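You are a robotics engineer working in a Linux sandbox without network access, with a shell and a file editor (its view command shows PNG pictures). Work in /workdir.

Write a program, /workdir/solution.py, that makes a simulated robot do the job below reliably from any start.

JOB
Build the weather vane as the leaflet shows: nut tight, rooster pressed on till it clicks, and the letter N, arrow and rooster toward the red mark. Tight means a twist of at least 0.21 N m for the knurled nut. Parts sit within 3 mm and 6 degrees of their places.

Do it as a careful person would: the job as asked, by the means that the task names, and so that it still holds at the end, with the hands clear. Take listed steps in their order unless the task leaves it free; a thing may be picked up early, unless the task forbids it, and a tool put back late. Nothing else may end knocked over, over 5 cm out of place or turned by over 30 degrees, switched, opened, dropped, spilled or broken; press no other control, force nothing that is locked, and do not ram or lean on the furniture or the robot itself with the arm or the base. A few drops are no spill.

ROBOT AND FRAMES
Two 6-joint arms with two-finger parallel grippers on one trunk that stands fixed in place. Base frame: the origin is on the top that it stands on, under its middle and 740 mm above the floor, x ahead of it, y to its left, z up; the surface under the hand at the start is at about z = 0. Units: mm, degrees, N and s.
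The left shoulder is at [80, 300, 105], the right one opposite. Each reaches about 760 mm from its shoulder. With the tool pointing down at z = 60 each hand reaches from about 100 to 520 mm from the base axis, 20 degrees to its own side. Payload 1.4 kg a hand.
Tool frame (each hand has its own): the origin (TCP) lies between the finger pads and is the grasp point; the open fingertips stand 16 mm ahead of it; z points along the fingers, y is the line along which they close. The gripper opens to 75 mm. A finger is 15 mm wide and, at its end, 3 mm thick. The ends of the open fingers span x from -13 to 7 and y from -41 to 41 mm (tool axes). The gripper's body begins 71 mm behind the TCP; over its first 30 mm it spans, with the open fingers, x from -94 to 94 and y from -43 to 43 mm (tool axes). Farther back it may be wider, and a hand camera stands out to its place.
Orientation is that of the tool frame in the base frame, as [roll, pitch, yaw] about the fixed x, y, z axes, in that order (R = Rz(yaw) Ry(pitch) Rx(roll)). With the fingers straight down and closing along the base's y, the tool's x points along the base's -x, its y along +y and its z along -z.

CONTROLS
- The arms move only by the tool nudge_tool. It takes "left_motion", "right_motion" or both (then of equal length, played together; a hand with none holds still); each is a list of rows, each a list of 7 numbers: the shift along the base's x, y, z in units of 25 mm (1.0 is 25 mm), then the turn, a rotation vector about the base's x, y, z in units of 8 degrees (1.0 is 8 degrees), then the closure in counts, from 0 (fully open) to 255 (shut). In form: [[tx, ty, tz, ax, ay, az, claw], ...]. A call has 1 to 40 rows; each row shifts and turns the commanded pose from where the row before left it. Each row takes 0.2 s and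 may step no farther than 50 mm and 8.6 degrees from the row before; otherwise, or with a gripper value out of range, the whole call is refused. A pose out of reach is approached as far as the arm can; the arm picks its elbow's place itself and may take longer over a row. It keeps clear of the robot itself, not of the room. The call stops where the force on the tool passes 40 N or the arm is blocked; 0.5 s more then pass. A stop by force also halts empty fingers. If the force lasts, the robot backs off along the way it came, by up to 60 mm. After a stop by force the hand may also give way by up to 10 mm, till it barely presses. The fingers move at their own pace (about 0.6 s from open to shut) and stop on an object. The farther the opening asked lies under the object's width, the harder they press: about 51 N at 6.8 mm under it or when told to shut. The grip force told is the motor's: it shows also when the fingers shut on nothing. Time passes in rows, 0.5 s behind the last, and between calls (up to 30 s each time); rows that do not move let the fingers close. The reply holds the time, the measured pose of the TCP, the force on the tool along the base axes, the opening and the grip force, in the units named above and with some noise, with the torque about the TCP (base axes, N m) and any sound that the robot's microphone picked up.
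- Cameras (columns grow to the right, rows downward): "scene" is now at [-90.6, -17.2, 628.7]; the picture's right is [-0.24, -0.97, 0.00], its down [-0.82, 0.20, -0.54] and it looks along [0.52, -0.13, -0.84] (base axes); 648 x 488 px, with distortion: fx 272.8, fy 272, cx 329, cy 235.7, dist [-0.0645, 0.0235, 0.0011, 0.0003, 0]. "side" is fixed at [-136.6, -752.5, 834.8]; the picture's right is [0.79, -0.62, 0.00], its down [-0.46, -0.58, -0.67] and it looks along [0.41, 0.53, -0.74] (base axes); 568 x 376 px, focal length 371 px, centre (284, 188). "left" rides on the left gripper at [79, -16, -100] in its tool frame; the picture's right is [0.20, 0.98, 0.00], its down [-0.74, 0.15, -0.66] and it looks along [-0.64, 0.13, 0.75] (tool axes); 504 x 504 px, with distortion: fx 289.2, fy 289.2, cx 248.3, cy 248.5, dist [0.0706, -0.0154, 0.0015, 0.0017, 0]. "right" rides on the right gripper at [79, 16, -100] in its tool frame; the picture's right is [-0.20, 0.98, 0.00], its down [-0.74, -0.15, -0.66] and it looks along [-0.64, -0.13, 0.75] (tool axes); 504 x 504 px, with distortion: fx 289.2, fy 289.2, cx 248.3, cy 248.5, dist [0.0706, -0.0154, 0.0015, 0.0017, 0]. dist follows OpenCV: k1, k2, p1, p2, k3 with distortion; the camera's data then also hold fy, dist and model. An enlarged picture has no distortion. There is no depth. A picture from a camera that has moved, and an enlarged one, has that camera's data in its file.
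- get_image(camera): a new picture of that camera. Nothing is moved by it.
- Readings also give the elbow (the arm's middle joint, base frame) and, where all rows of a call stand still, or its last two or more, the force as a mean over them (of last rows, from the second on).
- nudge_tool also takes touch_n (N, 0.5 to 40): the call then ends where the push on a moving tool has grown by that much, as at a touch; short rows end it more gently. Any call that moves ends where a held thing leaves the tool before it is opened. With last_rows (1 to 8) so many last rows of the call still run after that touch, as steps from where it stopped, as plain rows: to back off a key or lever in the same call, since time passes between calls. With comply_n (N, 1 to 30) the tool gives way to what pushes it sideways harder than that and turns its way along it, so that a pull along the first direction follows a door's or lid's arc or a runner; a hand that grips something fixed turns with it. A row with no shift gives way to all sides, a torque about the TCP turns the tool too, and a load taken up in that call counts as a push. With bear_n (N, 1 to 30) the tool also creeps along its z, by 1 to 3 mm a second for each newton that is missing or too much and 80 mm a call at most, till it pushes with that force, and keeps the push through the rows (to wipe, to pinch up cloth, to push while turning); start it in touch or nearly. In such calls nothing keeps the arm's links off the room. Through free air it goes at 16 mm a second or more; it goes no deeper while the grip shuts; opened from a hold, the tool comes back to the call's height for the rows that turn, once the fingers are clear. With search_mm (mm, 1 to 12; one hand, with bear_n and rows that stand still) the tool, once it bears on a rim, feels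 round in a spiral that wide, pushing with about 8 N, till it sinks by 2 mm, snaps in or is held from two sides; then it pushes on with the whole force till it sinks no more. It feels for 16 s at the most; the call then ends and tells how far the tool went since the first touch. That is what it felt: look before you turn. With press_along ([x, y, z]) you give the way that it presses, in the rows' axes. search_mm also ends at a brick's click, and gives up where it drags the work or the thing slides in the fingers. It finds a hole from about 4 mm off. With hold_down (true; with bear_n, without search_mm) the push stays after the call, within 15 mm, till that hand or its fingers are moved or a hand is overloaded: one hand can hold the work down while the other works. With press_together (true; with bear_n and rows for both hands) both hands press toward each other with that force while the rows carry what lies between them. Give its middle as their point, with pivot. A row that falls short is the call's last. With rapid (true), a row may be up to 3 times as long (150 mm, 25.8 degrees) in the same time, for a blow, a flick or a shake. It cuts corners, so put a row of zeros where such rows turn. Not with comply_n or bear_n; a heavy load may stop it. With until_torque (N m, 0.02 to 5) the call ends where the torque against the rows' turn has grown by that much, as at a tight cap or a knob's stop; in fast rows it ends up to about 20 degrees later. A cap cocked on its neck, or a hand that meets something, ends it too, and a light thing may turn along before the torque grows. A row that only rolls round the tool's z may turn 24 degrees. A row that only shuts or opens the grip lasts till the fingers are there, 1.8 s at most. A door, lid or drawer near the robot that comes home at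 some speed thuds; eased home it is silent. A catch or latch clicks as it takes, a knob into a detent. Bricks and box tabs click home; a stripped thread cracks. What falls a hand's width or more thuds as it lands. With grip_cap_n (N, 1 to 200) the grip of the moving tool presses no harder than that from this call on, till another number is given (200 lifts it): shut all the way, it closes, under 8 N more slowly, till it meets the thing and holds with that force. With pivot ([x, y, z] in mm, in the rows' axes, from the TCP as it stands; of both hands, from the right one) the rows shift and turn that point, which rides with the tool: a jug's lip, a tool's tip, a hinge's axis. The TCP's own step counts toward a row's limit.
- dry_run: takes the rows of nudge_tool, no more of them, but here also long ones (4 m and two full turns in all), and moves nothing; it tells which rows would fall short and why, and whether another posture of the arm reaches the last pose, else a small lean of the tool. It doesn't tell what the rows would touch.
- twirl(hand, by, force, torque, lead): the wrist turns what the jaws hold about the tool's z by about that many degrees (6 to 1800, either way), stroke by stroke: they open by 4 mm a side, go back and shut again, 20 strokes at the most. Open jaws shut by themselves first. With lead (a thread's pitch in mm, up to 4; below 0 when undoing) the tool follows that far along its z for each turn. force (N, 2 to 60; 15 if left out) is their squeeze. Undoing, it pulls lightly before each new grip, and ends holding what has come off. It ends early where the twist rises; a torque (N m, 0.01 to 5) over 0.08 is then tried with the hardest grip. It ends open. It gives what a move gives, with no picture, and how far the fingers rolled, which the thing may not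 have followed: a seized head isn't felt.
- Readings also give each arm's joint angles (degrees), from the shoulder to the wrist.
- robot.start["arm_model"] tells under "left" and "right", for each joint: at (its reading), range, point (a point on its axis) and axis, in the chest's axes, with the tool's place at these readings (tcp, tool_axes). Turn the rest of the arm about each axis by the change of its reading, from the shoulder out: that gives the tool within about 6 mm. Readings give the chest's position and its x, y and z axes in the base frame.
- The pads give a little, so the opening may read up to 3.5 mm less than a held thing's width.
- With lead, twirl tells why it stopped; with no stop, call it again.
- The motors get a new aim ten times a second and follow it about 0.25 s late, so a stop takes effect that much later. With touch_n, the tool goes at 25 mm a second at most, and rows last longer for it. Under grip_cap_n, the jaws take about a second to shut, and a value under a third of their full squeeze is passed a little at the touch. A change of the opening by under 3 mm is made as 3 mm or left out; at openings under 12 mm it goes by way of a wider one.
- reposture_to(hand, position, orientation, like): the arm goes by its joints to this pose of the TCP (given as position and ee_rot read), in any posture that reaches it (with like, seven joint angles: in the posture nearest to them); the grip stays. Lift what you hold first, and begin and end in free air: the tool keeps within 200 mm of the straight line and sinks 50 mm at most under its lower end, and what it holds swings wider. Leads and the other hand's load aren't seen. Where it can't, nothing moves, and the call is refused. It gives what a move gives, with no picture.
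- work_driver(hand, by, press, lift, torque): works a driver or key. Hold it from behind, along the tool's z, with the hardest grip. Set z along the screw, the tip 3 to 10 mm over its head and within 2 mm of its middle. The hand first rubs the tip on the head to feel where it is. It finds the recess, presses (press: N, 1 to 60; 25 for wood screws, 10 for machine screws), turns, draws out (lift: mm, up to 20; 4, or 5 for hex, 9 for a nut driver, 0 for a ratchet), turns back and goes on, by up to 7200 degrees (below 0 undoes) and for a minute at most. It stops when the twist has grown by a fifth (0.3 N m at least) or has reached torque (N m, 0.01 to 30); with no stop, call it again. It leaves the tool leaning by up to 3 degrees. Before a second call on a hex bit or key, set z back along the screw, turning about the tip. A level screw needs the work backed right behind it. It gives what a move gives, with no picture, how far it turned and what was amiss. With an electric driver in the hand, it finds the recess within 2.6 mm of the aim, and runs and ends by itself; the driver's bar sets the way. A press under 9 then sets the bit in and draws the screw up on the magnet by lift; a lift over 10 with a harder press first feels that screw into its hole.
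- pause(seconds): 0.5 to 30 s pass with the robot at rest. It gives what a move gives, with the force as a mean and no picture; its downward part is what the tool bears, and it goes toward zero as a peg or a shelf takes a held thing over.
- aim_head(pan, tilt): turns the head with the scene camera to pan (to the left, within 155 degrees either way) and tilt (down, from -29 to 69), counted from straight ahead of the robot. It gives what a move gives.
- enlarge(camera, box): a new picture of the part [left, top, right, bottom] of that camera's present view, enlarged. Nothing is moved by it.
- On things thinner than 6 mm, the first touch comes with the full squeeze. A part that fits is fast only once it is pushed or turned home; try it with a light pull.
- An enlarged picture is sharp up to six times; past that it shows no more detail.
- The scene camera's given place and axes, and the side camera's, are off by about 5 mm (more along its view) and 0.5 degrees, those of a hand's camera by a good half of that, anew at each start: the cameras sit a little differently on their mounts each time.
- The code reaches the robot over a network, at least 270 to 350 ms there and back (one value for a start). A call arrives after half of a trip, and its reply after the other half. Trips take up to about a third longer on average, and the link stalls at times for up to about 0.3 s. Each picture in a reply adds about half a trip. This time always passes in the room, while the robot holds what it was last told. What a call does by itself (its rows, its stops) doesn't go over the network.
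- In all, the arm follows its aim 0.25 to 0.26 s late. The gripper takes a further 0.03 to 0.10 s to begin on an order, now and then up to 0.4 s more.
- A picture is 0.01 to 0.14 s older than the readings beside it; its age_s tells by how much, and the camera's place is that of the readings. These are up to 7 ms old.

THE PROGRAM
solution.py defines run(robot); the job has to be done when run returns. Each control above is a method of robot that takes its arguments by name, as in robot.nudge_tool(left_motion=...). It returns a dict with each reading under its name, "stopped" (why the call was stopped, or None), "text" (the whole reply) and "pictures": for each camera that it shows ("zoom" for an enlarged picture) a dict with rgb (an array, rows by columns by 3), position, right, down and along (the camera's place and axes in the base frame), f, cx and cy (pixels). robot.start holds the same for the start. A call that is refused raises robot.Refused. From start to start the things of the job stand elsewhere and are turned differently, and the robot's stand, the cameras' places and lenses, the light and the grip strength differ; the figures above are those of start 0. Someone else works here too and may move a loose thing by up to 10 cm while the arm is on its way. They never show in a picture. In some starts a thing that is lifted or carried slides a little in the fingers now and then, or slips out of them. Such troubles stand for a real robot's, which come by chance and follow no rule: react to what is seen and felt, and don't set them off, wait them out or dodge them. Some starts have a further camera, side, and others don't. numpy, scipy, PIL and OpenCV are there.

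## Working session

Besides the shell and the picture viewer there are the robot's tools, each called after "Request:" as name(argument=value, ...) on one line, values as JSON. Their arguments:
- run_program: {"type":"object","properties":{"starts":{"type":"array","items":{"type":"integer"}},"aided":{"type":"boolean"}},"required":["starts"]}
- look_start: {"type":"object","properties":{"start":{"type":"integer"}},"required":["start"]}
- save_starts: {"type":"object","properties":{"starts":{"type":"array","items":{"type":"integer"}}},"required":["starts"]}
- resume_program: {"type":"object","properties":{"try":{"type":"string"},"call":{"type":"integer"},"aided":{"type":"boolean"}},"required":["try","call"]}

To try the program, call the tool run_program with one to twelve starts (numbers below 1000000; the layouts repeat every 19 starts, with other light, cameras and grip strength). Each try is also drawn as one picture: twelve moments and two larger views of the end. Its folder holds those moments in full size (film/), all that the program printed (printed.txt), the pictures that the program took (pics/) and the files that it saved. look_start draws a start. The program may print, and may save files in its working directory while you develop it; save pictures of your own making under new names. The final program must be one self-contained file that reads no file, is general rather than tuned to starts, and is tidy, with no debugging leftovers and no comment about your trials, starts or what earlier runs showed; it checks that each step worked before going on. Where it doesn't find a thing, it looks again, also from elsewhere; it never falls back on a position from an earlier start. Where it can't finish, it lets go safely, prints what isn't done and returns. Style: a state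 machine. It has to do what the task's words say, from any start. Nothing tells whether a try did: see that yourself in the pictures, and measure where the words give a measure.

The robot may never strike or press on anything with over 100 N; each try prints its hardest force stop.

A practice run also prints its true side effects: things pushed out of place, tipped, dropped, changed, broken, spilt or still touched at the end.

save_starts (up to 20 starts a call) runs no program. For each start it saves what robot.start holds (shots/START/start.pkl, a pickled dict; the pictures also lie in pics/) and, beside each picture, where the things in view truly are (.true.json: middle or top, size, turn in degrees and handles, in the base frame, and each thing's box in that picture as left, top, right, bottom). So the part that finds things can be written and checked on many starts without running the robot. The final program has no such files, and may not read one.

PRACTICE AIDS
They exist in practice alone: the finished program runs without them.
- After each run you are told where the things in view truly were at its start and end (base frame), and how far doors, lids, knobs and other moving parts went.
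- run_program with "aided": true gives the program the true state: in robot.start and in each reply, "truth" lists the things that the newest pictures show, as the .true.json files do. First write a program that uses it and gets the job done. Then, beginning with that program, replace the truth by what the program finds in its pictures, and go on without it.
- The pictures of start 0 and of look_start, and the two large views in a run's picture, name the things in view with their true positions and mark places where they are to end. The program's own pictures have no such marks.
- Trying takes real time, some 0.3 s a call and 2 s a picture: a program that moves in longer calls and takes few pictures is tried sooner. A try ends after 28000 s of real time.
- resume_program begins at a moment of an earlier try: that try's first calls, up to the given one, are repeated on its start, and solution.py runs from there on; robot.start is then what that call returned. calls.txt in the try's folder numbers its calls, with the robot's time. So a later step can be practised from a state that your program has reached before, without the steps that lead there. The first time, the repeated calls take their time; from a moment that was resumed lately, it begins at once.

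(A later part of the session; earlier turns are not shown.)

```bash
cd /workdir; cat src/s55_grips.py
```

```text
# ---------------------------------------------------------------- the leaflet's steps and how each part can be held

ANY_TURN = range(0, 360, 15)
QUARTERS = (0, 90, 180, 270)
MAST_TIP = 176
SIDEWAYS = (82, 90, 104, 118, 132, -48, -62, -76, -90, -104)  # tilts for parts that lie on their side
STANDOFF = shift(z=-50)
HOVER = 12  # how far over its berth a part is brought
DETOUR, HAND_OVER = 2, 3  # the costs of setting a part down on its way, and of passing it from hand to hand


class Hold:
    """A grip on a part: the tool's pose in the part's frame, the part's width there, and how unwelcome the grip is.

    Only a firm hold will do for putting the part in its final place.
    """

    def __init__(self, name, tool, width, spare, cost, firm):
        self.name, self.tool, self.width, self.cost, self.firm = name, tool, width, cost, firm
        self.opening = min(width + spare, 75)

    def tightness(self):
        """The cost of how near the open hand comes to the part itself; it is infinite where they would touch."""
        points = as_balls(carry(inverse(self.tool), SHAPES[self.name].hull(4)), 0)
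        hand, body = (gaps(balls, points).min() for balls in (hand_balls("right", self.opening), BODY_BALLS))
        return max(1 - body / 22, 0) ** 2 if hand > 1.5 and body > 7 else np.inf

    @functools.lru_cache(None)
    def shortfall(self, height):
        """How far above its seat, at this height on the mast, the hand has to stop before its palm meets the tip."""
        balls = place_balls(self.tool[:3, 3] + height * UP, self.tool[:3, :3], BODY_BALLS)
        rises = np.arange(0, 200, 2)
        apart = SHAPES["mast"].solids[-1].distance(balls[:, :3] + rises[:, None, None] * UP) - balls[:, 3]
        return rises[np.argmax(apart.min(1) > 4)]


def holds(name, centres, yaws, tilts, aheads, width, spare=24, best=35, cost=0.0, firm=True, slant=0):
    """A family of holds; the first centre, the first depth and the best tilt are the most welcome."""
    return [Hold(name, pose(ry(slant), centre) @ tool_pose((0, 0, 0), yaw, tilt) @ shift(z=-ahead), width, spare,
                 cost + 0.1 * k + 0.15 * n + abs(abs(tilt) - best) / 80, firm)
            for k, centre in enumerate(centres) for yaw in yaws for tilt in tilts for n, ahead in enumerate(aheads)]


def heights(*zs, x=0.0):
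    return [(x, 0, z) for z in zs]


def lying_flat(centre, width, thickness, cost=1.5, slant=0):
    """Families of holds by the very fingertips, which stay just clear of the table on which a flat part lies."""
    return [([centre], (90, 270), [tilt], [15 + (1.4 - thickness / 2 + 6 * np.cos(tilt * DEG)) / np.sin(abs(tilt) * DEG)],
             width, 16, 90, cost, True, slant) for tilt in (60, 70, *SIDEWAYS)]


def resting(shape, rot):
    """A shape's pose when it lies on the table like this, with its middle over the origin."""
    points = shape.hull(2) @ rot.T
    return pose(rot, -np.r_[(points.min(0) + points.max(0))[:2] / 2, points[:, 2].min()])


class Part:
    """A step of the leaflet: the part goes to its seat on the host, which it first meets at the entry height above it.

    It looks the same at the given turns, and after a fall it lies tipped by one of the given angles. In its slot on the
    holder it has so much play that the fingers may meet it at one of the skews, and turn it as they shut.
    """

    def __init__(self, name, host, seat, entry, same, tipped, *families, skews=()):
        self.name, self.host, self.seat, self.entry, self.same, self.skews = name, host, seat, entry, same, skews
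        self.holds = [hold for family in families for hold in holds(name, *family)]
        self.rests = [resting(SHAPES[name], rx(angle)) for angle in tipped]
        self.size = max(norm(carry(rest, SHAPES[name].hull())[:, :2]).max() for rest in self.rests)
        self.colour = int(SHAPES[name].sharp[0, 12])
        ends = [np.eye(4)] + [pose(rx(180), SHAPES[name].hull()[:, 2].max() * UP)] * SHAPES[name].round
        self.symmetries = np.array([end @ spin(turn) for end in ends for turn in same])


def on_mast(name, height, same, tipped, *families):
    return Part(name, "mast", shift(z=height), MAST_TIP - height, same, tipped, *families)


def on_cross(name, bearing, turn, edges, same=(0,)):
    """A letter is held by its faces or by its edges, which lie at these two places along it."""
    return Part(name, "cross", spin(bearing) @ shift(85.2, 0, 18) @ spin(turn - bearing), 13, same, (90, -90),
                (heights(22, 16), (0, 180), range(-20, 72, 4), (4, 9), 6, 24, 30),
                (heights(17, x=np.mean(edges)), (90, 270), range(-20, 72, 4), (6, 10), np.ptp(edges), 15, 33, 0.3),
                *lying_flat((0, 0, 5), 29.8, 6.6))


TILTS = [*range(-30, 76, 4), *SIDEWAYS]
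PARTS = {part.name: part for part in (
    Part("mast", "base", shift(z=55.5), 32, QUARTERS, [93.7],
         (heights(60, 45, 75, 90, 105), [0], range(24, 92, 4), (0, 10), 12, 28, 62), (heights(50), [0], SIDEWAYS[2:], [10], 12)),
    on_mast("sleeve", 5, ANY_TURN, (0, 90), (heights(16), [0], TILTS, [5], 28)),
    on_mast("large ball", 30, ANY_TURN, (0, 35, 55, 72, 90), (heights(25), [0], TILTS, [3], 56)),
    on_mast("cross", 80, QUARTERS, (0, 180), (heights(18), [0], TILTS, [11], 24.8),
            ([(45, 0, 4), (64, 0, 4)], (0, 180), (0, 20, 40, 140, 160, 180, 200), [11], 7.7, 24, 20, 1, False)),
    on_cross("S", 180, 0, (-14.9, 15)), on_cross("N", 0, 0, (-15, 15)),
    on_cross("W", 90, 90, (-20.2, 20.2), (0, 180)), on_cross("E", 270, 90, (-13.2, 14.8)),
    on_mast("small ball", 104, ANY_TURN, (0, 48, 70, 90), (heights(16), [0], TILTS, [5], 40)),
    on_mast("nut", 142, ANY_TURN, (0, 90), (heights(9), [0], TILTS, [12], 30.7, 24, 30)),
    on_mast("arrow", 150, (0,), (0, 90, -90), (heights(39), (90, 270), TILTS, [9], 21.8, 24, 40),
            (heights(22), (0, 180), TILTS, [6], 21.7, 24, 30, 0.3),
            ([(55, 0, 24), (-48, 0, 24)], (0, 180), range(-30, 50, 10), [6], 7.6, 24, 20, 1, False)),
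    Part("rooster", "arrow", shift(z=46), 12, (0,), (90, -90),
         (heights(40, 33, 47, 27), (0, 180), range(22, 80, 2), (4, 9, 14), 8, 24, 50),
         ([(23, 0, 70), (-27, 0, 72)], (0, 180), range(-20, 70, 10), [8], 8, 24, 30, 1, False),
         *lying_flat((22.1, 0, 64), 19.5, 7.9, 5, 12), skews=(-8, -4, 4, 8)))}


# ---------------------------------------------------------------- choosing arm, hold and way

class Berth:
    """Where a part can be put: a seat on a host (None is the table), met at the entry height, with its turns' costs.

    A part that is not to stand upright there has a rest. At a berth that is aloft, the other hand takes it over.
    """

    def __init__(self, host, seat, entry, turns, final=False, rest=np.eye(4), aloft=False):
        self.host, self.seat, self.entry, self.turns = host, seat, entry, turns
        self.final, self.rest, self.aloft = final, rest, aloft

    def pose(self):
        return self.host.pose() @ self.seat if self.host else self.seat

    def place(self, turn=0):
        """The pose of a part that has been put here."""
        return self.pose() @ spin(turn) @ self.rest

    def threaded(self):
        return self.host is not None and self.host.name == "mast"

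    def mouth(self):
        """The height over the seat at which the host ends."""
        return self.entry if self.threaded() else 0

    def shortfall(self, hold):
        return hold.shortfall(self.seat[2, 3]) if self.threaded() else 0

    def deep_enough(self, hold):
        """The height over the seat from which a part that is let go finds the rest of its way."""
        return self.shortfall(hold) + 8 if self.threaded() else 0.5 * self.entry

    def receive(self, thing, turn):
        """The thing has been put here; a turn that makes no difference to it is left out."""
        seat = self.seat if self.host and turn in PARTS[thing.name].same else self.seat @ spin(turn)
        thing.put(self.host, seat @ self.rest, (0.5, 0.5, 0.7, 1.2, 1.2, 2.5) if self.host else ON_TABLE, self.entry)


class End:
    """One end of a carry for one arm: for each hold, the ways (lists of tool poses) by which that end can be served."""

    def __init__(self, arm, space, holds, turns, ways, costs, spare=None, least=3.5):
        self.space, self.holds, self.turns, self.spare, self.least, self.known = space, holds, list(turns), spare, least, {}
        self.joints, room = backward(arm.hand, ways), arm.room(ways).min(-1)
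        twisted = np.square(self.joints[..., 4:] / 100).sum(-1).max(-1)
        self.costs = np.where(room > least, costs + 2 * np.maximum(1 - room / 18, 0) ** 2 + 0.5 * twisted, np.inf)
        self.bounds = self.costs.min(1)

    def best(self, k):
        """The least cost for a hold, now with clearance, and the turn that has it."""
        if k not in self.known:
            hold, best = self.holds[k], (np.inf, None)
            for n in np.argsort(self.costs[k]):
                if self.costs[k, n] < best[0] - 0.05 and self.costs[k, n] + hold.tightness < best[0] - 0.05:
                    gap = hold.opening if self.spare is None else min(hold.width + self.spare, 75)
                    clear = self.space.clearance(self.joints[k, n], gap, 4).min()
                    cost = self.costs[k, n] + hold.tightness + 2 * max(1 - clear / 20, 0) ** 2
                    if clear > self.least and cost < best[0]:
                        best = cost, self.turns[n]
            self.known[k] = best
        return self.known[k]

    def varied(self):
        """The best holds as (cost, hold, turn), without those that are much like a better one."""
        kept = []
        for cost, k in sorted((self.best(k)[0] + hold.cost, k) for k, hold in enumerate(self.holds)):
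            if cost < np.inf and all(norm(difference(self.holds[k].tool, other.tool)) > 14 for _, other, _ in kept):
                kept.append((cost, self.holds[k], self.best(k)[1]))
        return kept


def approach(grips):
    return [grips @ STANDOFF, grips @ shift(z=-22), grips]


def pick_end(arm, space, part, where, entry, costs):
    """The turns of this end are sides: a frame in which the part looks the same, and a skew."""
    sides = list(itertools.product(part.symmetries, (0, *part.skews) if entry > 0 else [0]))
    frames = np.array([where @ symmetry @ spin(skew) for symmetry, skew in sides])
    grips = frames @ np.array([hold.tool for hold in part.holds])[:, None]
    ways = np.stack([*approach(grips), shift(z=entry + 10) @ grips], 2)
    return End(arm, space, part.holds, sides, ways, np.add(costs, [abs(skew) / 6 for _, skew in sides]))


def place_end(arm, space, holds, berth, least=3.5):
    goals = about(berth.pose(), berth.turns, berth.rest @ np.array([hold.tool for hold in holds])[:, None])
    shortfalls = np.array([[berth.shortfall(hold)] for hold in holds])
    low, high = goals.copy(), shift(z=berth.entry + 10) @ goals
    low[..., 2, 3] += shortfalls
    ways = np.stack([high, (low + high) / 2, low, low @ shift(z=-35)], 2)
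    unfit = np.array([[np.inf if berth.final and not hold.firm else 0] for hold in holds])
    return End(arm, space, holds, berth.turns, ways, shortfalls / 25 + unfit + list(berth.turns.values()), 12, least)


class Leg:
    """One carry: which arm takes the part, with which hold, from which side, to which berth and at which turn there."""

    def __init__(self, cost=np.inf, arm=None, hold=None, side=None, berth=None, turn=0):
        self.cost, self.arm, self.hold, self.side, self.berth, self.turn = cost, arm, hold, side, berth, turn


def price(leg):
    return leg.cost


def best_leg(picks, places, berth, limit=np.inf):
    """The cheapest carry between two ends, each given for both arms; its cost is infinite if none is under the limit."""
    best = Leg()
    options = [(pick.bounds[k] + places[arm].bounds[k] + hold.cost, arm.hand, k, arm, hold)
               for arm, pick in picks.items() for k, hold in enumerate(pick.holds)]
    for bound, _, k, arm, hold in sorted(options):
        if bound >= min(best.cost, limit):
            break
        first, side = picks[arm].best(k)
        if first + places[arm].bounds[k] + hold.cost < min(best.cost, limit):
            second, turn = places[arm].best(k)
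            if first + second + hold.cost < min(best.cost, limit):
                best = Leg(first + second + hold.cost, arm, hold, side, berth, turn)
    return best


def table_places(rig, thing, rest):
    """Clear places for a part with this rest on the table, the best first."""
    solids, points = rig.solids(thing) + STAND, carry(rest, thing.shape.hull(15))
    same = PARTS[thing.name].same if lean(rest) < 1 else (0,)
    found = []
    for spot, turn in itertools.product(grid(range(220, 580, 50), range(-500, 501, 50), 0), range(0, 360 // len(same), 30)):
        seat = pose(rz(turn), spot)
        if (clear := min(solid.distance(carry(seat, points)).min() for solid in solids)) > 25:
            cost = norm(spot - rig.things["base"].pose()[:3, 3] / 2 - (150, 0, 0)) / 8 - min(clear, 70)
            found.append((cost, Berth(None, seat, 0, dict.fromkeys(same, 0), rest=rest)))
    return [berth for _, berth in sorted(found, key=lambda entry: entry[0])[:80]]


def resting_places(rig, part, fallen=False):
    """Berths at which a part can be set down, to be taken up in another way; one that has fallen may also be laid down."""
    thing, holder = rig.things[part.name], rig.things["holder"]
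    if part.name in LETTER_OUTLINES:
        yield from (Berth(holder, SLOTS["mast"] @ spin(turn), 13, {0: 0}) for turn in ANY_TURN)
    elif part.name in SLOTS:
        yield from (Berth(holder, SLOTS[part.name], part.entry, {turn: 0}) for turn in (0, 180))
    else:
        yield from table_places(rig, thing, np.eye(4))
    for rest in part.rests if fallen else ():
        if abs(lean(rest) - 90) < 5:
            yield from table_places(rig, thing, rest)


@functools.lru_cache
def meeting_poses(hand):
    """Poses at which a hand may hold a part out to the other hand."""
    options = grid((190, 260, 330, 400), (-110, -40, 30), (150, 220, 290), (20, 50, 80, 110), (15, 40, 65), (0, -45, 45, -90, 90))
    return np.array([tool_pose((x, y * SIDE[hand], z), yaw * SIDE[hand], tilt) @ spin(roll) for x, y, z, yaw, tilt, roll in options])


def meeting(giver, taker, given, taken, solids):
    """The cost and the part's pose of the best place where the two hands can hold it like this at the same time."""
    tools = meeting_poses(giver.hand)
    places = tools @ inverse(given.tool)
    grips = np.stack(approach(places @ taken.tool), 1)
    room = np.minimum(giver.room(tools), taker.room(grips).min(1))
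    costs = np.where(room > 8, 2 * np.maximum(1 - room / 35, 0) ** 2 + 0.3 * (1 - places[:, 2, 2]), np.inf)
    load = as_balls(carry(inverse(given.tool), SHAPES[given.name].hull(10)), 3)
    space = Space(giver.hand, given.opening, solids, load=load, floor=LOW_THINGS)
    for k in np.argsort(costs)[:min(np.isfinite(costs).sum(), 120)]:
        joints = backward(giver.hand, np.array(approach(tools[k])))
        if space.clearance(joints).min() > 25:
            other = Space(taker.hand, taken.opening, solids, joints[2:], other_gap=given.width)
            if other.clearance(backward(taker.hand, grips[k])).min() > 9:
                return costs[k], places[k]
    return np.inf, None


def hands_apart(given, taken):
    """The distance between two hands that hold the same part, the second one with its fingers open."""
    first, second = (place_balls(hold.tool[:3, 3], hold.tool[:3, :3], hand_balls("right", gap))
                     for hold, gap in ((given, given.width), (taken, taken.opening)))
    return gaps(first, second).min()


def best_hand_over(rig, picks, places, solids, limit):
    """The cheapest carry to a place in the air from which the other hand brings the part to the second end."""
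    best = Leg()
    for giver, pick in picks.items():
        taker = rig.other(giver)
        pairs = [(first + second + HAND_OVER, given, side, taken) for (first, given, side), (second, taken, _)
                 in itertools.product(pick.varied(), places[taker].varied()) if hands_apart(given, taken) > 13]
        for cost, given, side, taken in sorted(pairs, key=lambda pair: pair[0])[:40]:
            more, where = meeting(giver, taker, given, taken, solids) if cost + 0.5 < limit else (np.inf, None)
            if cost + more < limit:
                berth = Berth(None, shift(*where[:3, 3] - HOVER * UP), 0, {0: 0}, rest=pose(where[:3, :3]), aloft=True)
                best, limit = Leg(cost + more, giver, given, side, berth), cost + more
    return best


class Way:
    """Plans how a part gets from where it is to a berth; holds like those of the shunned legs are avoided."""

    def __init__(self, rig, part, shunned):
        self.rig, self.part, self.shunned, thing = rig, part, shunned, rig.things[part.name]
        self.fallen = isinstance(thing.parent, Arm) or lean(thing.pose()) > 20
        if isinstance(giver := thing.parent, Arm):
            taker = rig.other(giver)
            beside = Space(taker.hand, 75, self.solids(), [giver.true_joints()], other_gap=giver.gap)
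            self.source = self.picks(thing.pose(), -10, {taker: beside})
        else:
            self.source = self.picks(thing.pose(), thing.entry, self.spaces())

    def solids(self):
        return self.rig.solids(self.rig.things[self.part.name])

    def spaces(self):
        return {arm: Space(arm.hand, 75, self.solids()) for arm in self.rig.arms.values()}

    def picks(self, where, entry, spaces):
        def dislike(arm, hold):
            return sum(leg.arm is arm and norm(difference(leg.hold.tool, hold.tool)) < 14 for leg in self.shunned)

        return {arm: pick_end(arm, space, self.part, where, entry, [[dislike(arm, hold)] for hold in self.part.holds])
                for arm, space in spaces.items()}

    def places(self, berth):
        return {arm: place_end(arm, space, self.part.holds, berth) for arm, space in self.spaces().items()}

    def first_leg(self, goal, limit=np.inf):
        """A carry straight to the goal or, where that is much easier, to a rest or the other hand; it costs the whole way."""
        target = self.places(goal)
        best, least = best_leg(self.source, target, goal, limit), min(end.bounds.min() for end in target.values())
        if least == np.inf:
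            return best
        for berth in resting_places(self.rig, self.part, self.fallen):
            if (spare := min(best.cost - 0.1, limit) - DETOUR) < least + 0.5:
                break
            if (first := best_leg(self.source, self.places(berth), berth, spare - least)).arm:
                onward = self.picks(berth.place(), berth.entry, self.spaces())
                first.cost += DETOUR + best_leg(onward, target, goal, spare - first.cost).cost
                best = min(best, first, key=price)
        if min(best.cost, limit) > least + HAND_OVER + 1.5:
            best = min(best, best_hand_over(self.rig, self.source, target, self.solids(), min(best.cost, limit)), key=price)
        return best

    def next_leg(self, goal):
        """The first leg to the goal; failing that, a part that has fallen is stood up somewhere."""
        places = itertools.islice(resting_places(self.rig, self.part), 8 if self.fallen else 0)
        for berth in itertools.chain([goal], places):
            if (leg := self.first_leg(berth)).arm:
                return leg
        return None


def plan_placing(rig, leg, berths):
    """The leg once more, for the hold as it has turned out, to the first of the berths that is in reach."""
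    arm, hold = leg.arm, copy.copy(leg.hold)
    hold.tool = inverse(arm.load.relative())
    space = Space(arm.hand, 75, rig.solids(arm.load))
    for berth in berths:
        cost, turn = place_end(arm, space, [hold], berth, -1).best(0)
        if turn is not None:
            return Leg(cost, arm, hold, None, berth, turn)
    raise Trouble(f"the {arm.load.name} cannot be put anywhere")
```

```bash
cd /workdir; cat src/s58_search.py src/s59_hunt.py src/s32_detect.py
```

```text
# ---------------------------------------------------------------- looking at things and finding them

IN_SLOT = (0.6, 0.6, 0.5, 1.5, 1.5, 2)
TIPPY = {"arrow": np.array([0, 0, 1, 3, 3, 0])}  # on the table it may rest on its hub alone or sink onto its head
REACH = 680  # from a shoulder
OBSTACLES = ("can", "leaflet", "stand")
FOLDED, RAISED = (-25, 92, 70, 0, 0), (20, 45, 70, 0, 0)


def park(rig, arm, swing=40, posture=FOLDED):
    """Takes the arm up high at its own side."""
    options = np.array([(-SIDE[arm.hand] * (swing + more), *posture) for more in (0, 15, -15, 30, -30)], float)
    joints = options[np.argmax(np.minimum(rig.space(arm).clearance(options), 38))]
    if np.abs(arm.true_joints() - joints).max() > 8:
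        rig.travel(arm, forward(arm.hand, joints), None if arm.load else 75)


def look(rig, camera, doubts, around=None, margin=8, least=0.55):
    """One enlarged picture of some things, each with its doubt; returns those that were seen."""
    view = rig.picture(camera, np.vstack([thing.points() for thing in doubts]) if around is None else around, margin)
    return [thing for thing, doubt in doubts.items() if rig.observe(camera, view, thing, doubt, least)]


def facing(camera, point, yaw, tilt, distance):
    """The tool pose at which the hand's camera has a point in good view."""
    where = tool_pose((0, 0, 0), yaw, tilt)
    return shift(*point - carry(where @ camera.seat(), unit((0, -0.3, 1)) * distance)) @ where


def bearing_of(vector):
    return np.arctan2(vector[1], vector[0]) / DEG


def go_to_see(rig, arm, points, options, costs, postures=()):
    """Takes a free hand's camera to the cheapest of the options (yaw, tilt, distance) that shows the points, if any does."""
    camera = rig.cameras[arm.hand]
    poses = np.array([facing(camera, points.mean(0), *option) for option in options])
    joints = backward(arm.hand, poses)
    space, faces = rig.space(arm, 75, postures), rig.faces(arm)
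    best, least = None, np.inf
    for k in np.argsort(costs, kind="stable"):
        if costs[k] < least and joint_room(arm.hand, joints[k]) > 7 and space.clearance(joints[k])[0] > 30:
            eye = inverse(poses[k] @ camera.seat())
            cost = costs[k] + 4 * hidden(carry(eye, points), carry(eye, faces), 25).mean()
            if cost < least:
                best, least = poses[k], cost
    if best is not None:
        rig.travel(arm, best, 75)
        return camera


def views_of(rig, arm, points, *wishes):
    """Takes a hand's camera to views near the wished ones (yaw from straight out, tilt, distance), one after the other."""
    changes = grid((0, -20, 20, -45, 45), (0, -12, 12, -25, 25, 40), (0, 50, 110, 180))
    for wish in wishes:
        options = changes + wish + (bearing_of(points.mean(0) - SHOULDER[arm.hand]), 0, 0)
        if camera := go_to_see(rig, arm, points, options, norm(changes / (20, 12, 50))):
            yield camera


def all_views(rig):
    """Cameras on the table: the head's, with the arms at several places so that nothing stays behind them, then the hands'."""
    for swing, posture in ((40, FOLDED), (15, RAISED), (85, FOLDED)):
        for arm in rig.arms.values():
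            park(rig, arm, swing, posture)
        for pan in (-15, -60, 35):
            rig.note(rig.robot.aim_head(pan=pan, tilt=58))
            yield rig.cameras["scene"]
    for arm in rig.arms.values():
        for reach, bearing in itertools.product((420, 220), (-80, -40, 0, 40, 80)):
            spot = SHOULDER[arm.hand] * (1, 1, 0) + rz(bearing)[:, 0] * reach
            yield from views_of(rig, arm, spot + circle(60, 20), (0, 15, 330))
        park(rig, arm)


def scan(rig, camera, things):
    """Searches one wide picture for things that stand on the table; each find is checked in an enlarged picture."""
    view, eye = rig.picture(camera), camera.pose()
    maps = colour_maps(view, eye, uncovered(view, eye, rig.faces()))
    for thing in things:
        before, obstacle = thing.anchor, thing.name in OBSTACLES
        more = [np.c_[carry(other.anchor, LOOKS[name][:, :3]), LOOKS[name][:, 3:]]
                for name, other in rig.things.items() if other.parent is thing and name in LOOKS]
        free = maps * uncovered(view, eye, rig.faces())
        for score, where in candidates(view, eye, free, PATTERNS[thing.name], np.inf if obstacle else REACH, more):
            if score < (0.7 if obstacle else 0.55):
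                break
            thing.put(None, where, ON_TABLE + TIPPY.get(thing.name, 0))
            if obstacle or look(rig, camera, {thing: None}, margin=25, least=0.42 if more and score > 0.75 else 0.5):
                rig.belief.loosen(thing.name, (3, 3, 0.3, 0.1, 0.1, 0.7))
                break
            thing.anchor, thing.lost = before, True


def search(rig, things, first=()):
    """Looks for lost things, with the first cameras and then from ever more places; obstacles may well be absent."""
    for count, camera in enumerate(itertools.chain(first, all_views(rig))):
        scan(rig, camera, [thing for thing in things if thing.lost])
        missing = [thing.name for thing in things if thing.lost and (thing.name not in OBSTACLES or count < 5)]
        if not missing:
            return
    raise Trouble("nowhere to be seen: " + ", ".join(missing))


def redness(view, eye, faces, base):
    """How red a picture is where the mark of a base with this pose would be, beside its white letter."""
    points = carry(eye @ base, grid((44, 46), (-14, -12, 12, 14), 14).tolist() + [(x, 0, 14) for x in (70, 72, 74)])
    points = points[view.shows(view.project(points)) & ~hidden(points, faces)]
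    if len(points) < 3:
        return np.nan
    red, green, blue = np.log(sample(view.rgb, view.project(points)[None])[0] + 8.0).T
    return np.median(red - 2 * green + blue)


def calibrate(rig):
    """Learns the arms' errors by looking at the base from several sides, and makes sure on which side its red mark is."""
    base, north = rig.things["base"], 0
    for arm in rig.arms.values():
        mounted, seen = False, 0
        park(rig, rig.other(arm))
        for camera in views_of(rig, arm, carry(base.pose(), circle(40, 20)),
                               (0, 15, 260), (-55, 15, 230), (0, 45, 220), (55, 15, 230), (0, -10, 230)):
            mounted = mounted or rig.calibrate_camera(arm)
            view = rig.picture(camera, base.points(), 15 if seen else 50)
            if rig.observe(camera, view, base, least=0.5):
                seen += 1
                eye = inverse(camera.pose())
                here, there = (redness(view, eye, carry(eye, rig.faces()), base.pose() @ spin(turn)) for turn in (0, 180))
                north += np.nan_to_num(here - there)
        if seen < 2:
            raise Trouble(f"the {arm.hand} hand's camera did not find the base")
    if north < 0:
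        base.pass_to(None, spin(180))


# ---------------------------------------------------------------- finding a part that has fallen or been moved

LYING = np.array([3, 3, 4, 5, 5, 4])
NOTHING = np.zeros((0, 3, 3))


def blots(rig, camera, part, near, tried):
    """Places within reach where a picture shows the part's colour and nothing is known to be; near and new ones first."""
    view, eye = rig.picture(camera), camera.pose()
    free = cv2.erode(uncovered(view, eye, rig.faces()), np.ones((5, 5), np.uint8))
    spots = grid(range(-100, 700, 4), range(-900, 900, 4), 6)
    shown = read(view, eye, (colour_maps(view, eye, free) > 0) * free, spots, part.colour).astype(np.float32)
    shown *= shoulder_distance(spots) < REACH
    for solid in STAND + rig.things["leaflet"].solids() + rig.things["can"].solids():
        shown *= solid.distance(spots) > 15
    density = cv2.GaussianBlur(shown.reshape(200, -1), (0, 0), part.size / 10).ravel()
    worth = np.where(density > 0.02, np.minimum(density * 4, 0.5) + density / 4 - norm((spots - near)[:, :2]) / 1500, -np.inf)
    for spot in tried:
        worth[norm(spots - spot) < part.size + 10] -= 0.3
    for _ in range(3):
        spot = spots[worth.argmax()]
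        if worth.max() > -0.4:
            close = norm(spots - spot) < part.size + 15
            worth[close] = -np.inf
            yield np.average(spots[close], 0, shown[close] + 1e-6)


def ground(rig, spot):
    """The height at which something that has fallen on this spot comes to lie."""
    return max(height * (rig.things[name].solids()[0].distance(spot * (1, 1, 0) + UP) < 0)
               for name, height in (("base", 17), ("holder", 14)))


def lay(rig, camera, part, spot):
    """How well, and at which pose, the part best fits an enlarged picture if it lies somehow near this spot."""
    shape, reach = SHAPES[part.name], 0.3 * part.size + 30
    spot = np.r_[spot[:2], ground(rig, spot)]
    view = rig.picture(camera, spot + circle(part.size + reach, 10), 0)
    eye, trials, best = inverse(camera.pose()), [], (0, None)
    for rest in part.rests:
        for turn in np.arange(0, 1 if shape.round and lean(rest) < 1 else 360, max(2, 240 / part.size)):
            guess, middle = eye @ pose(rz(turn), spot) @ rest, carry(eye, spot)
            edges = Edges(view, shape, guess, NOTHING, 150)
            pixels, score = best_shift(view, edges, min(reach * edges.scale, 200))
            ray = view.ray(view.project(middle) + pixels)
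            trials.append((score, shift(*ray * (middle @ eye[:3, 2]) / (ray @ eye[:3, 2]) - middle) @ guess))
    root = np.kron(np.eye(2), eye[:3, :3]) * LYING
    faces = carry(eye, rig.faces())
    for _, guess in sorted(trials, key=lambda trial: -trial[0])[:10]:
        match = Match(view, shape, guess, root @ root.T, faces)
        worth = match.found * min(match.count / 60, 1) * min(match.unhidden / 0.6, 1)
        best = max(best, (worth, camera.pose() @ match.pose), key=lambda entry: entry[0])
    return best


def make_sure(rig, part, where):
    """Looks closely from several sides at what seems to be the part; if it is, its pose is known afterwards."""
    thing, seen = rig.things[part.name], 0
    points = carry(where, thing.shape.hull())
    arm = min(rig.arms.values(), key=lambda arm: abs(norm(points.mean(0) - SHOULDER[arm.hand]) - 330))
    park(rig, rig.other(arm))
    for camera in views_of(rig, arm, points, (0, 0, 200 + part.size)):
        found, where = lay(rig, camera, part, points.mean(0))
        if found < 0.55:
            return False
    thing.put(None, where, LYING * (1, 1, 2, 1.5, 1.5, 1))
    for camera in views_of(rig, arm, thing.points(), *[(yaw, 25, 170 + part.size) for yaw in (0, -55, 55)]):
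        seen += bool(look(rig, camera, {thing: NUDGED}, margin=20))
    if seen < 2:
        thing.forget()
        return False
    lies_flat(rig, part)
    return True


def lies_flat(rig, part):
    """A part that seems to lie on the table in one of its natural ways is taken to do so exactly."""
    thing = rig.things[part.name]
    where = thing.pose()
    if thing.points()[:, 2].min() < 3.5:
        ups = np.array([(rest @ symmetry)[2, :3] for rest in part.rests for symmetry in part.symmetries])
        up = where[:3, :3] @ ups[np.argmax(ups @ where[2, :3])]
        if up[2] > np.cos(7 * DEG) and not (thing.shape.sphere and abs(where[2, 2]) < 0.9):
            middle = thing.points().mean(0)
            where = shift(*middle) @ pose(from_rotvec(np.cross(up, UP) / DEG)) @ shift(*-middle) @ where
        where = shift(z=-carry(where, thing.shape.hull(2))[:, 2].min()) @ where
        rig.belief.learn(thing.pose, where, np.diag([0, 0, 4, 1, 1, 0]))


def hunt(rig, part, near, first):
    """Finds a part that was lost near a place, with the first cameras and then from ever more places."""
    tried = []
    for count, camera in enumerate(itertools.chain(first, all_views(rig))):
        for spot in [*blots(rig, camera, part, near, tried), *[near] * (count < 6)]:
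            tried.append(spot)
            found, where = lay(rig, camera, part, spot)
            if found > 0.5 and make_sure(rig, part, where):
                return
    raise Trouble(f"the {part.name} is nowhere to be seen")


# ---------------------------------------------------------------- searching a picture by colours

def probes(colour, weight, points, frame=np.eye(4)):
    """Points of a thing that should show a colour or, with a negative weight, should not."""
    points = carry(frame, np.reshape(points, (-1, 3)))
    return np.c_[points, np.full(len(points), colour), np.full(len(points), weight / len(points))]


def circle(radius, z, count=8, start=0):
    return rz(start + np.arange(count) * 360 / count)[..., 0] * radius + z * UP


def grid(*axes):
    return np.stack(np.meshgrid(*axes, indexing="ij"), -1).reshape(-1, len(axes)).astype(float)


class Pattern:
    """How a thing on the table is known by its colours: one point that must match, the turns to try, more points."""

    def __init__(self, colour, point, turns, spacing, *more):
        self.colour, self.point, self.turns, self.spacing, self.probes = colour, np.array(point), turns, spacing, np.vstack(more)


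def round_pattern(colour, radius, z, clear):
    return Pattern(colour, (0, 0, z), [0], 2, probes(colour, 2, circle(0.65 * radius, z)),
                   probes(colour, -1, circle(clear, z, 12)), probes(TABLE, 0.7, circle(clear + 5, z, 12)))


PATTERNS = {
    "base": Pattern(BLACK, (0, 0, 35), range(0, 360, 5), 4, probes(BLACK, 1, circle(27, 19)),
                    probes(RED, 1, [(47, 12, 14), (47, -12, 14), (68, 0, 14)]),
                    probes(WOOD, 2, grid((-76, -55, -25, 0, 25, 55, 76), (-58, 58), 14)),
                    probes(WOOD, -1, np.vstack([grid((-70, 0, 70), (-80, 80), 7), grid((-98, 98), (-50, 0, 50), 7)]))),
    "holder": Pattern(WOOD, (0, 0, 10), range(0, 360, 4), 6, probes(WOOD, 2, grid((-115, -60, 0, 60, 115), (-68, 0, 68), 10)),
                      probes(WOOD, -2, np.vstack([grid((-140, 140), (-50, 0, 50), 5), grid((-90, -30, 30, 90), -90, 5)]))),
    "can": Pattern(GREEN, (0, 0, 100), range(0, 360, 10), 15, probes(GREEN, 2, grid((-85, 0, 85), 0, (10, 70, 140))),
                   probes(GREEN, 1, grid((-40, 0, 40), (-60, 60), 10)), probes(TABLE, 2, grid((-110, -60, 0, 60, 110), -105, 0)),
                   probes(GREEN, 1, [(-150, 0, 85), (-190, 0, 120), (-230, 0, 165), (20, 0, 285), (130, 0, 150)]),
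                   probes(GREEN, -1, [(150, 0, 10), (-150, 0, 10), (-110, 0, 240)])),
    "leaflet": Pattern(WOOD, carry(SHEET, (-150, 212, 0)), range(-180, 0, 2), 5,
                       probes(WOOD, 3, [(-182, 218, 0), (-140, 215, 0), (82, 225, 0), (111, 258, 0), (31, 172, 0), (2, 141, 0),
                                        (102, 58, 0), (142, 58, 0), (102, 32, 0), (142, 32, 0), (-39, 20, 0)], SHEET),
                       probes(WOOD, -3, np.vstack([grid((-100, 30, 70, 180), 45, 0), grid((-195, -110, -40, 45, 125), 240, 0)]), SHEET)),
    "stand": Pattern(WOOD, (0, 0, 10), range(0, 180, 15), 4, probes(WOOD, 2, grid((-27, 0, 27), (-22, 22), 10)),
                     probes(WOOD, -2, circle(56, 5)), probes(COPPER, -1, circle(15, 10)), probes(TABLE, 1, circle(60, 0))),
    "cross": Pattern(BLACK, (0, 0, 12), range(0, 90, 3), 3, probes(BLACK, 2, circle(85, 9, 4)),
                     probes(BLACK, 1, [circle(r, 4, 4) for r in (30, 50, 65)]),
                     probes(BLACK, -2, [circle(r, 4, 4, 45) for r in (45, 85)])),
    "arrow": Pattern(BLACK, (0, 0, 24), range(0, 360, 3), 3, probes(BLACK, 2, grid((-95, -75, -45, 40, 65, 98, 110), 0, 24)),
                     probes(BLACK, 1, grid((-108, -85, 0), 0, (11, 38))), probes(BLACK, -0.5, grid((75, 125), 0, (8, 41))),
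                     probes(BLACK, -2, grid((-100, -45, 45, 70, 125), (-30, 30), 24))),
    "large ball": round_pattern(COPPER, 30, 25, 42), "small ball": round_pattern(COPPER, 20, 16, 27),
    "sleeve": round_pattern(BLACK, 14, 12, 30), "nut": round_pattern(BRASS, 15, 7, 26)}
LOOKS = {"rooster": probes(COPPER, 1, [(-10, 0, 42), (5, 0, 36), (22, 0, 59), (-25, 0, 62)]),
         **{name: probes(BRASS, 0.5, grid(0, 0, (10, 29))) for name in LETTER_OUTLINES}}


def uncovered(view, eye, faces):
    """Which pixels show none of these faces."""
    free = view.valid.copy()
    corners = carry(inverse(eye), faces)
    for triangle in view.project(corners[corners[..., 2].min(1) > 10]):
        cv2.fillConvexPoly(free, np.clip(triangle, -9999, 9999).astype(np.int32), 0)
    return free


def colour_maps(view, eye, free):
    """For each colour, how much each pixel speaks for (1) or against (-1) it; the table's colour counts as neutral."""
    def above(value, limit, soft):
        return np.clip((value - limit) / soft, -1, 1)

    spots = carry(inverse(eye), grid(np.arange(50, 600, 10), np.arange(-600, 500, 10), 0))
    spots = view.project(spots[spots[:, 2] > 20])
    x, y = spots[view.shows(spots)].astype(int).T
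    table = view.rgb[y, x][free[y, x] > 0]
    table = table if len(table) > 50 else view.rgb.reshape(-1, 3)
    bright = table[table.sum(1, dtype=int) >= np.percentile(table.sum(1, dtype=int), 30)]
    if (bright.max(1) < 250).mean() > 0.05:
        bright = bright[bright.max(1) < 250]
    tone = np.log((cv2.GaussianBlur(view.rgb.astype(np.float32), (0, 0), 0.6) + 8) / (np.median(bright, 0) + 8))
    light, red, yellow = tone.mean(-1), tone[..., 0] - tone[..., 1], tone[..., 1] - tone[..., 2]
    maps = np.zeros((TABLE + 1,) + free.shape, np.float32)
    maps[BLACK] = np.minimum(above(-light, 0.6, 0.25), above(-np.abs(red), -0.2, 0.08))
    maps[COPPER] = np.minimum(above(red, 0.23, 0.08), above(yellow, 0.15, 0.1))
    maps[BRASS] = np.minimum(above(yellow - np.maximum(red, 0), 0.2, 0.08), above(red, -0.2, 0.05))
    maps[WOOD] = np.minimum(above(red + yellow, 0.18, 0.1), above(red, 0.03, 0.05))
    maps[RED] = above(red - yellow, 0.28, 0.1)
    maps[GREEN] = np.minimum(above(-red, 0.25, 0.1), above(-light, 0.2, 0.2))
    maps[TABLE] = np.minimum(above(light, -0.5, 0.2), above(-np.hypot(red, yellow), -0.2, 0.06))
    maps[STEEL] = np.minimum(above(np.abs(light - cv2.blur(light, (15, 15))), 0.08, 0.04), maps[TABLE])
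    return maps


def read(view, eye, maps, points, colours):
    """What the colour maps say at these points."""
    seen = carry(inverse(eye), points)
    pixels = view.project(seen)
    inside = view.shows(pixels, 1) & (seen[..., 2] > 20)
    x, y = np.moveaxis(np.where(inside[..., None], pixels + 0.5, 0).astype(int), -1, 0)
    return maps[colours, y, x] * inside


def shoulder_distance(spots):
    return np.min([norm(spots - shoulder) for shoulder in SHOULDER.values()], 0)


def candidates(view, eye, maps, pattern, reach, more=(), count=3):
    """The best places on the table for a pattern, with more probes if any, as (score, pose); a full match scores 1."""
    spots = grid(range(-100, 950, pattern.spacing), range(-950, 950, pattern.spacing), pattern.point[2])
    spots = spots[(read(view, eye, maps, spots, pattern.colour) > 0.1) & (shoulder_distance(spots) < reach)]
    if not len(spots):
        return []
    points, colours, weights = np.split(np.vstack([pattern.probes, *more]), (3, 4), 1)
    scores = np.array([read(view, eye, maps, spots[:, None] + (points - pattern.point) @ rz(turn).T, colours[:, 0].astype(int))
                       @ weights[:, 0] for turn in pattern.turns]) / np.abs(weights).sum()
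    found = []
    while len(found) < count and scores.max() > 0.25:
        best = np.argwhere(scores > scores.max() - 1e-3)
        turn, spot = best[len(best) // 2]
        rot = rz(pattern.turns[turn])
        found.append((float(scores[turn, spot]), pose(rot, spots[spot] - rot @ pattern.point)))
        scores[:, norm(spots - spots[spot]) < 35] = 0
    return found
```

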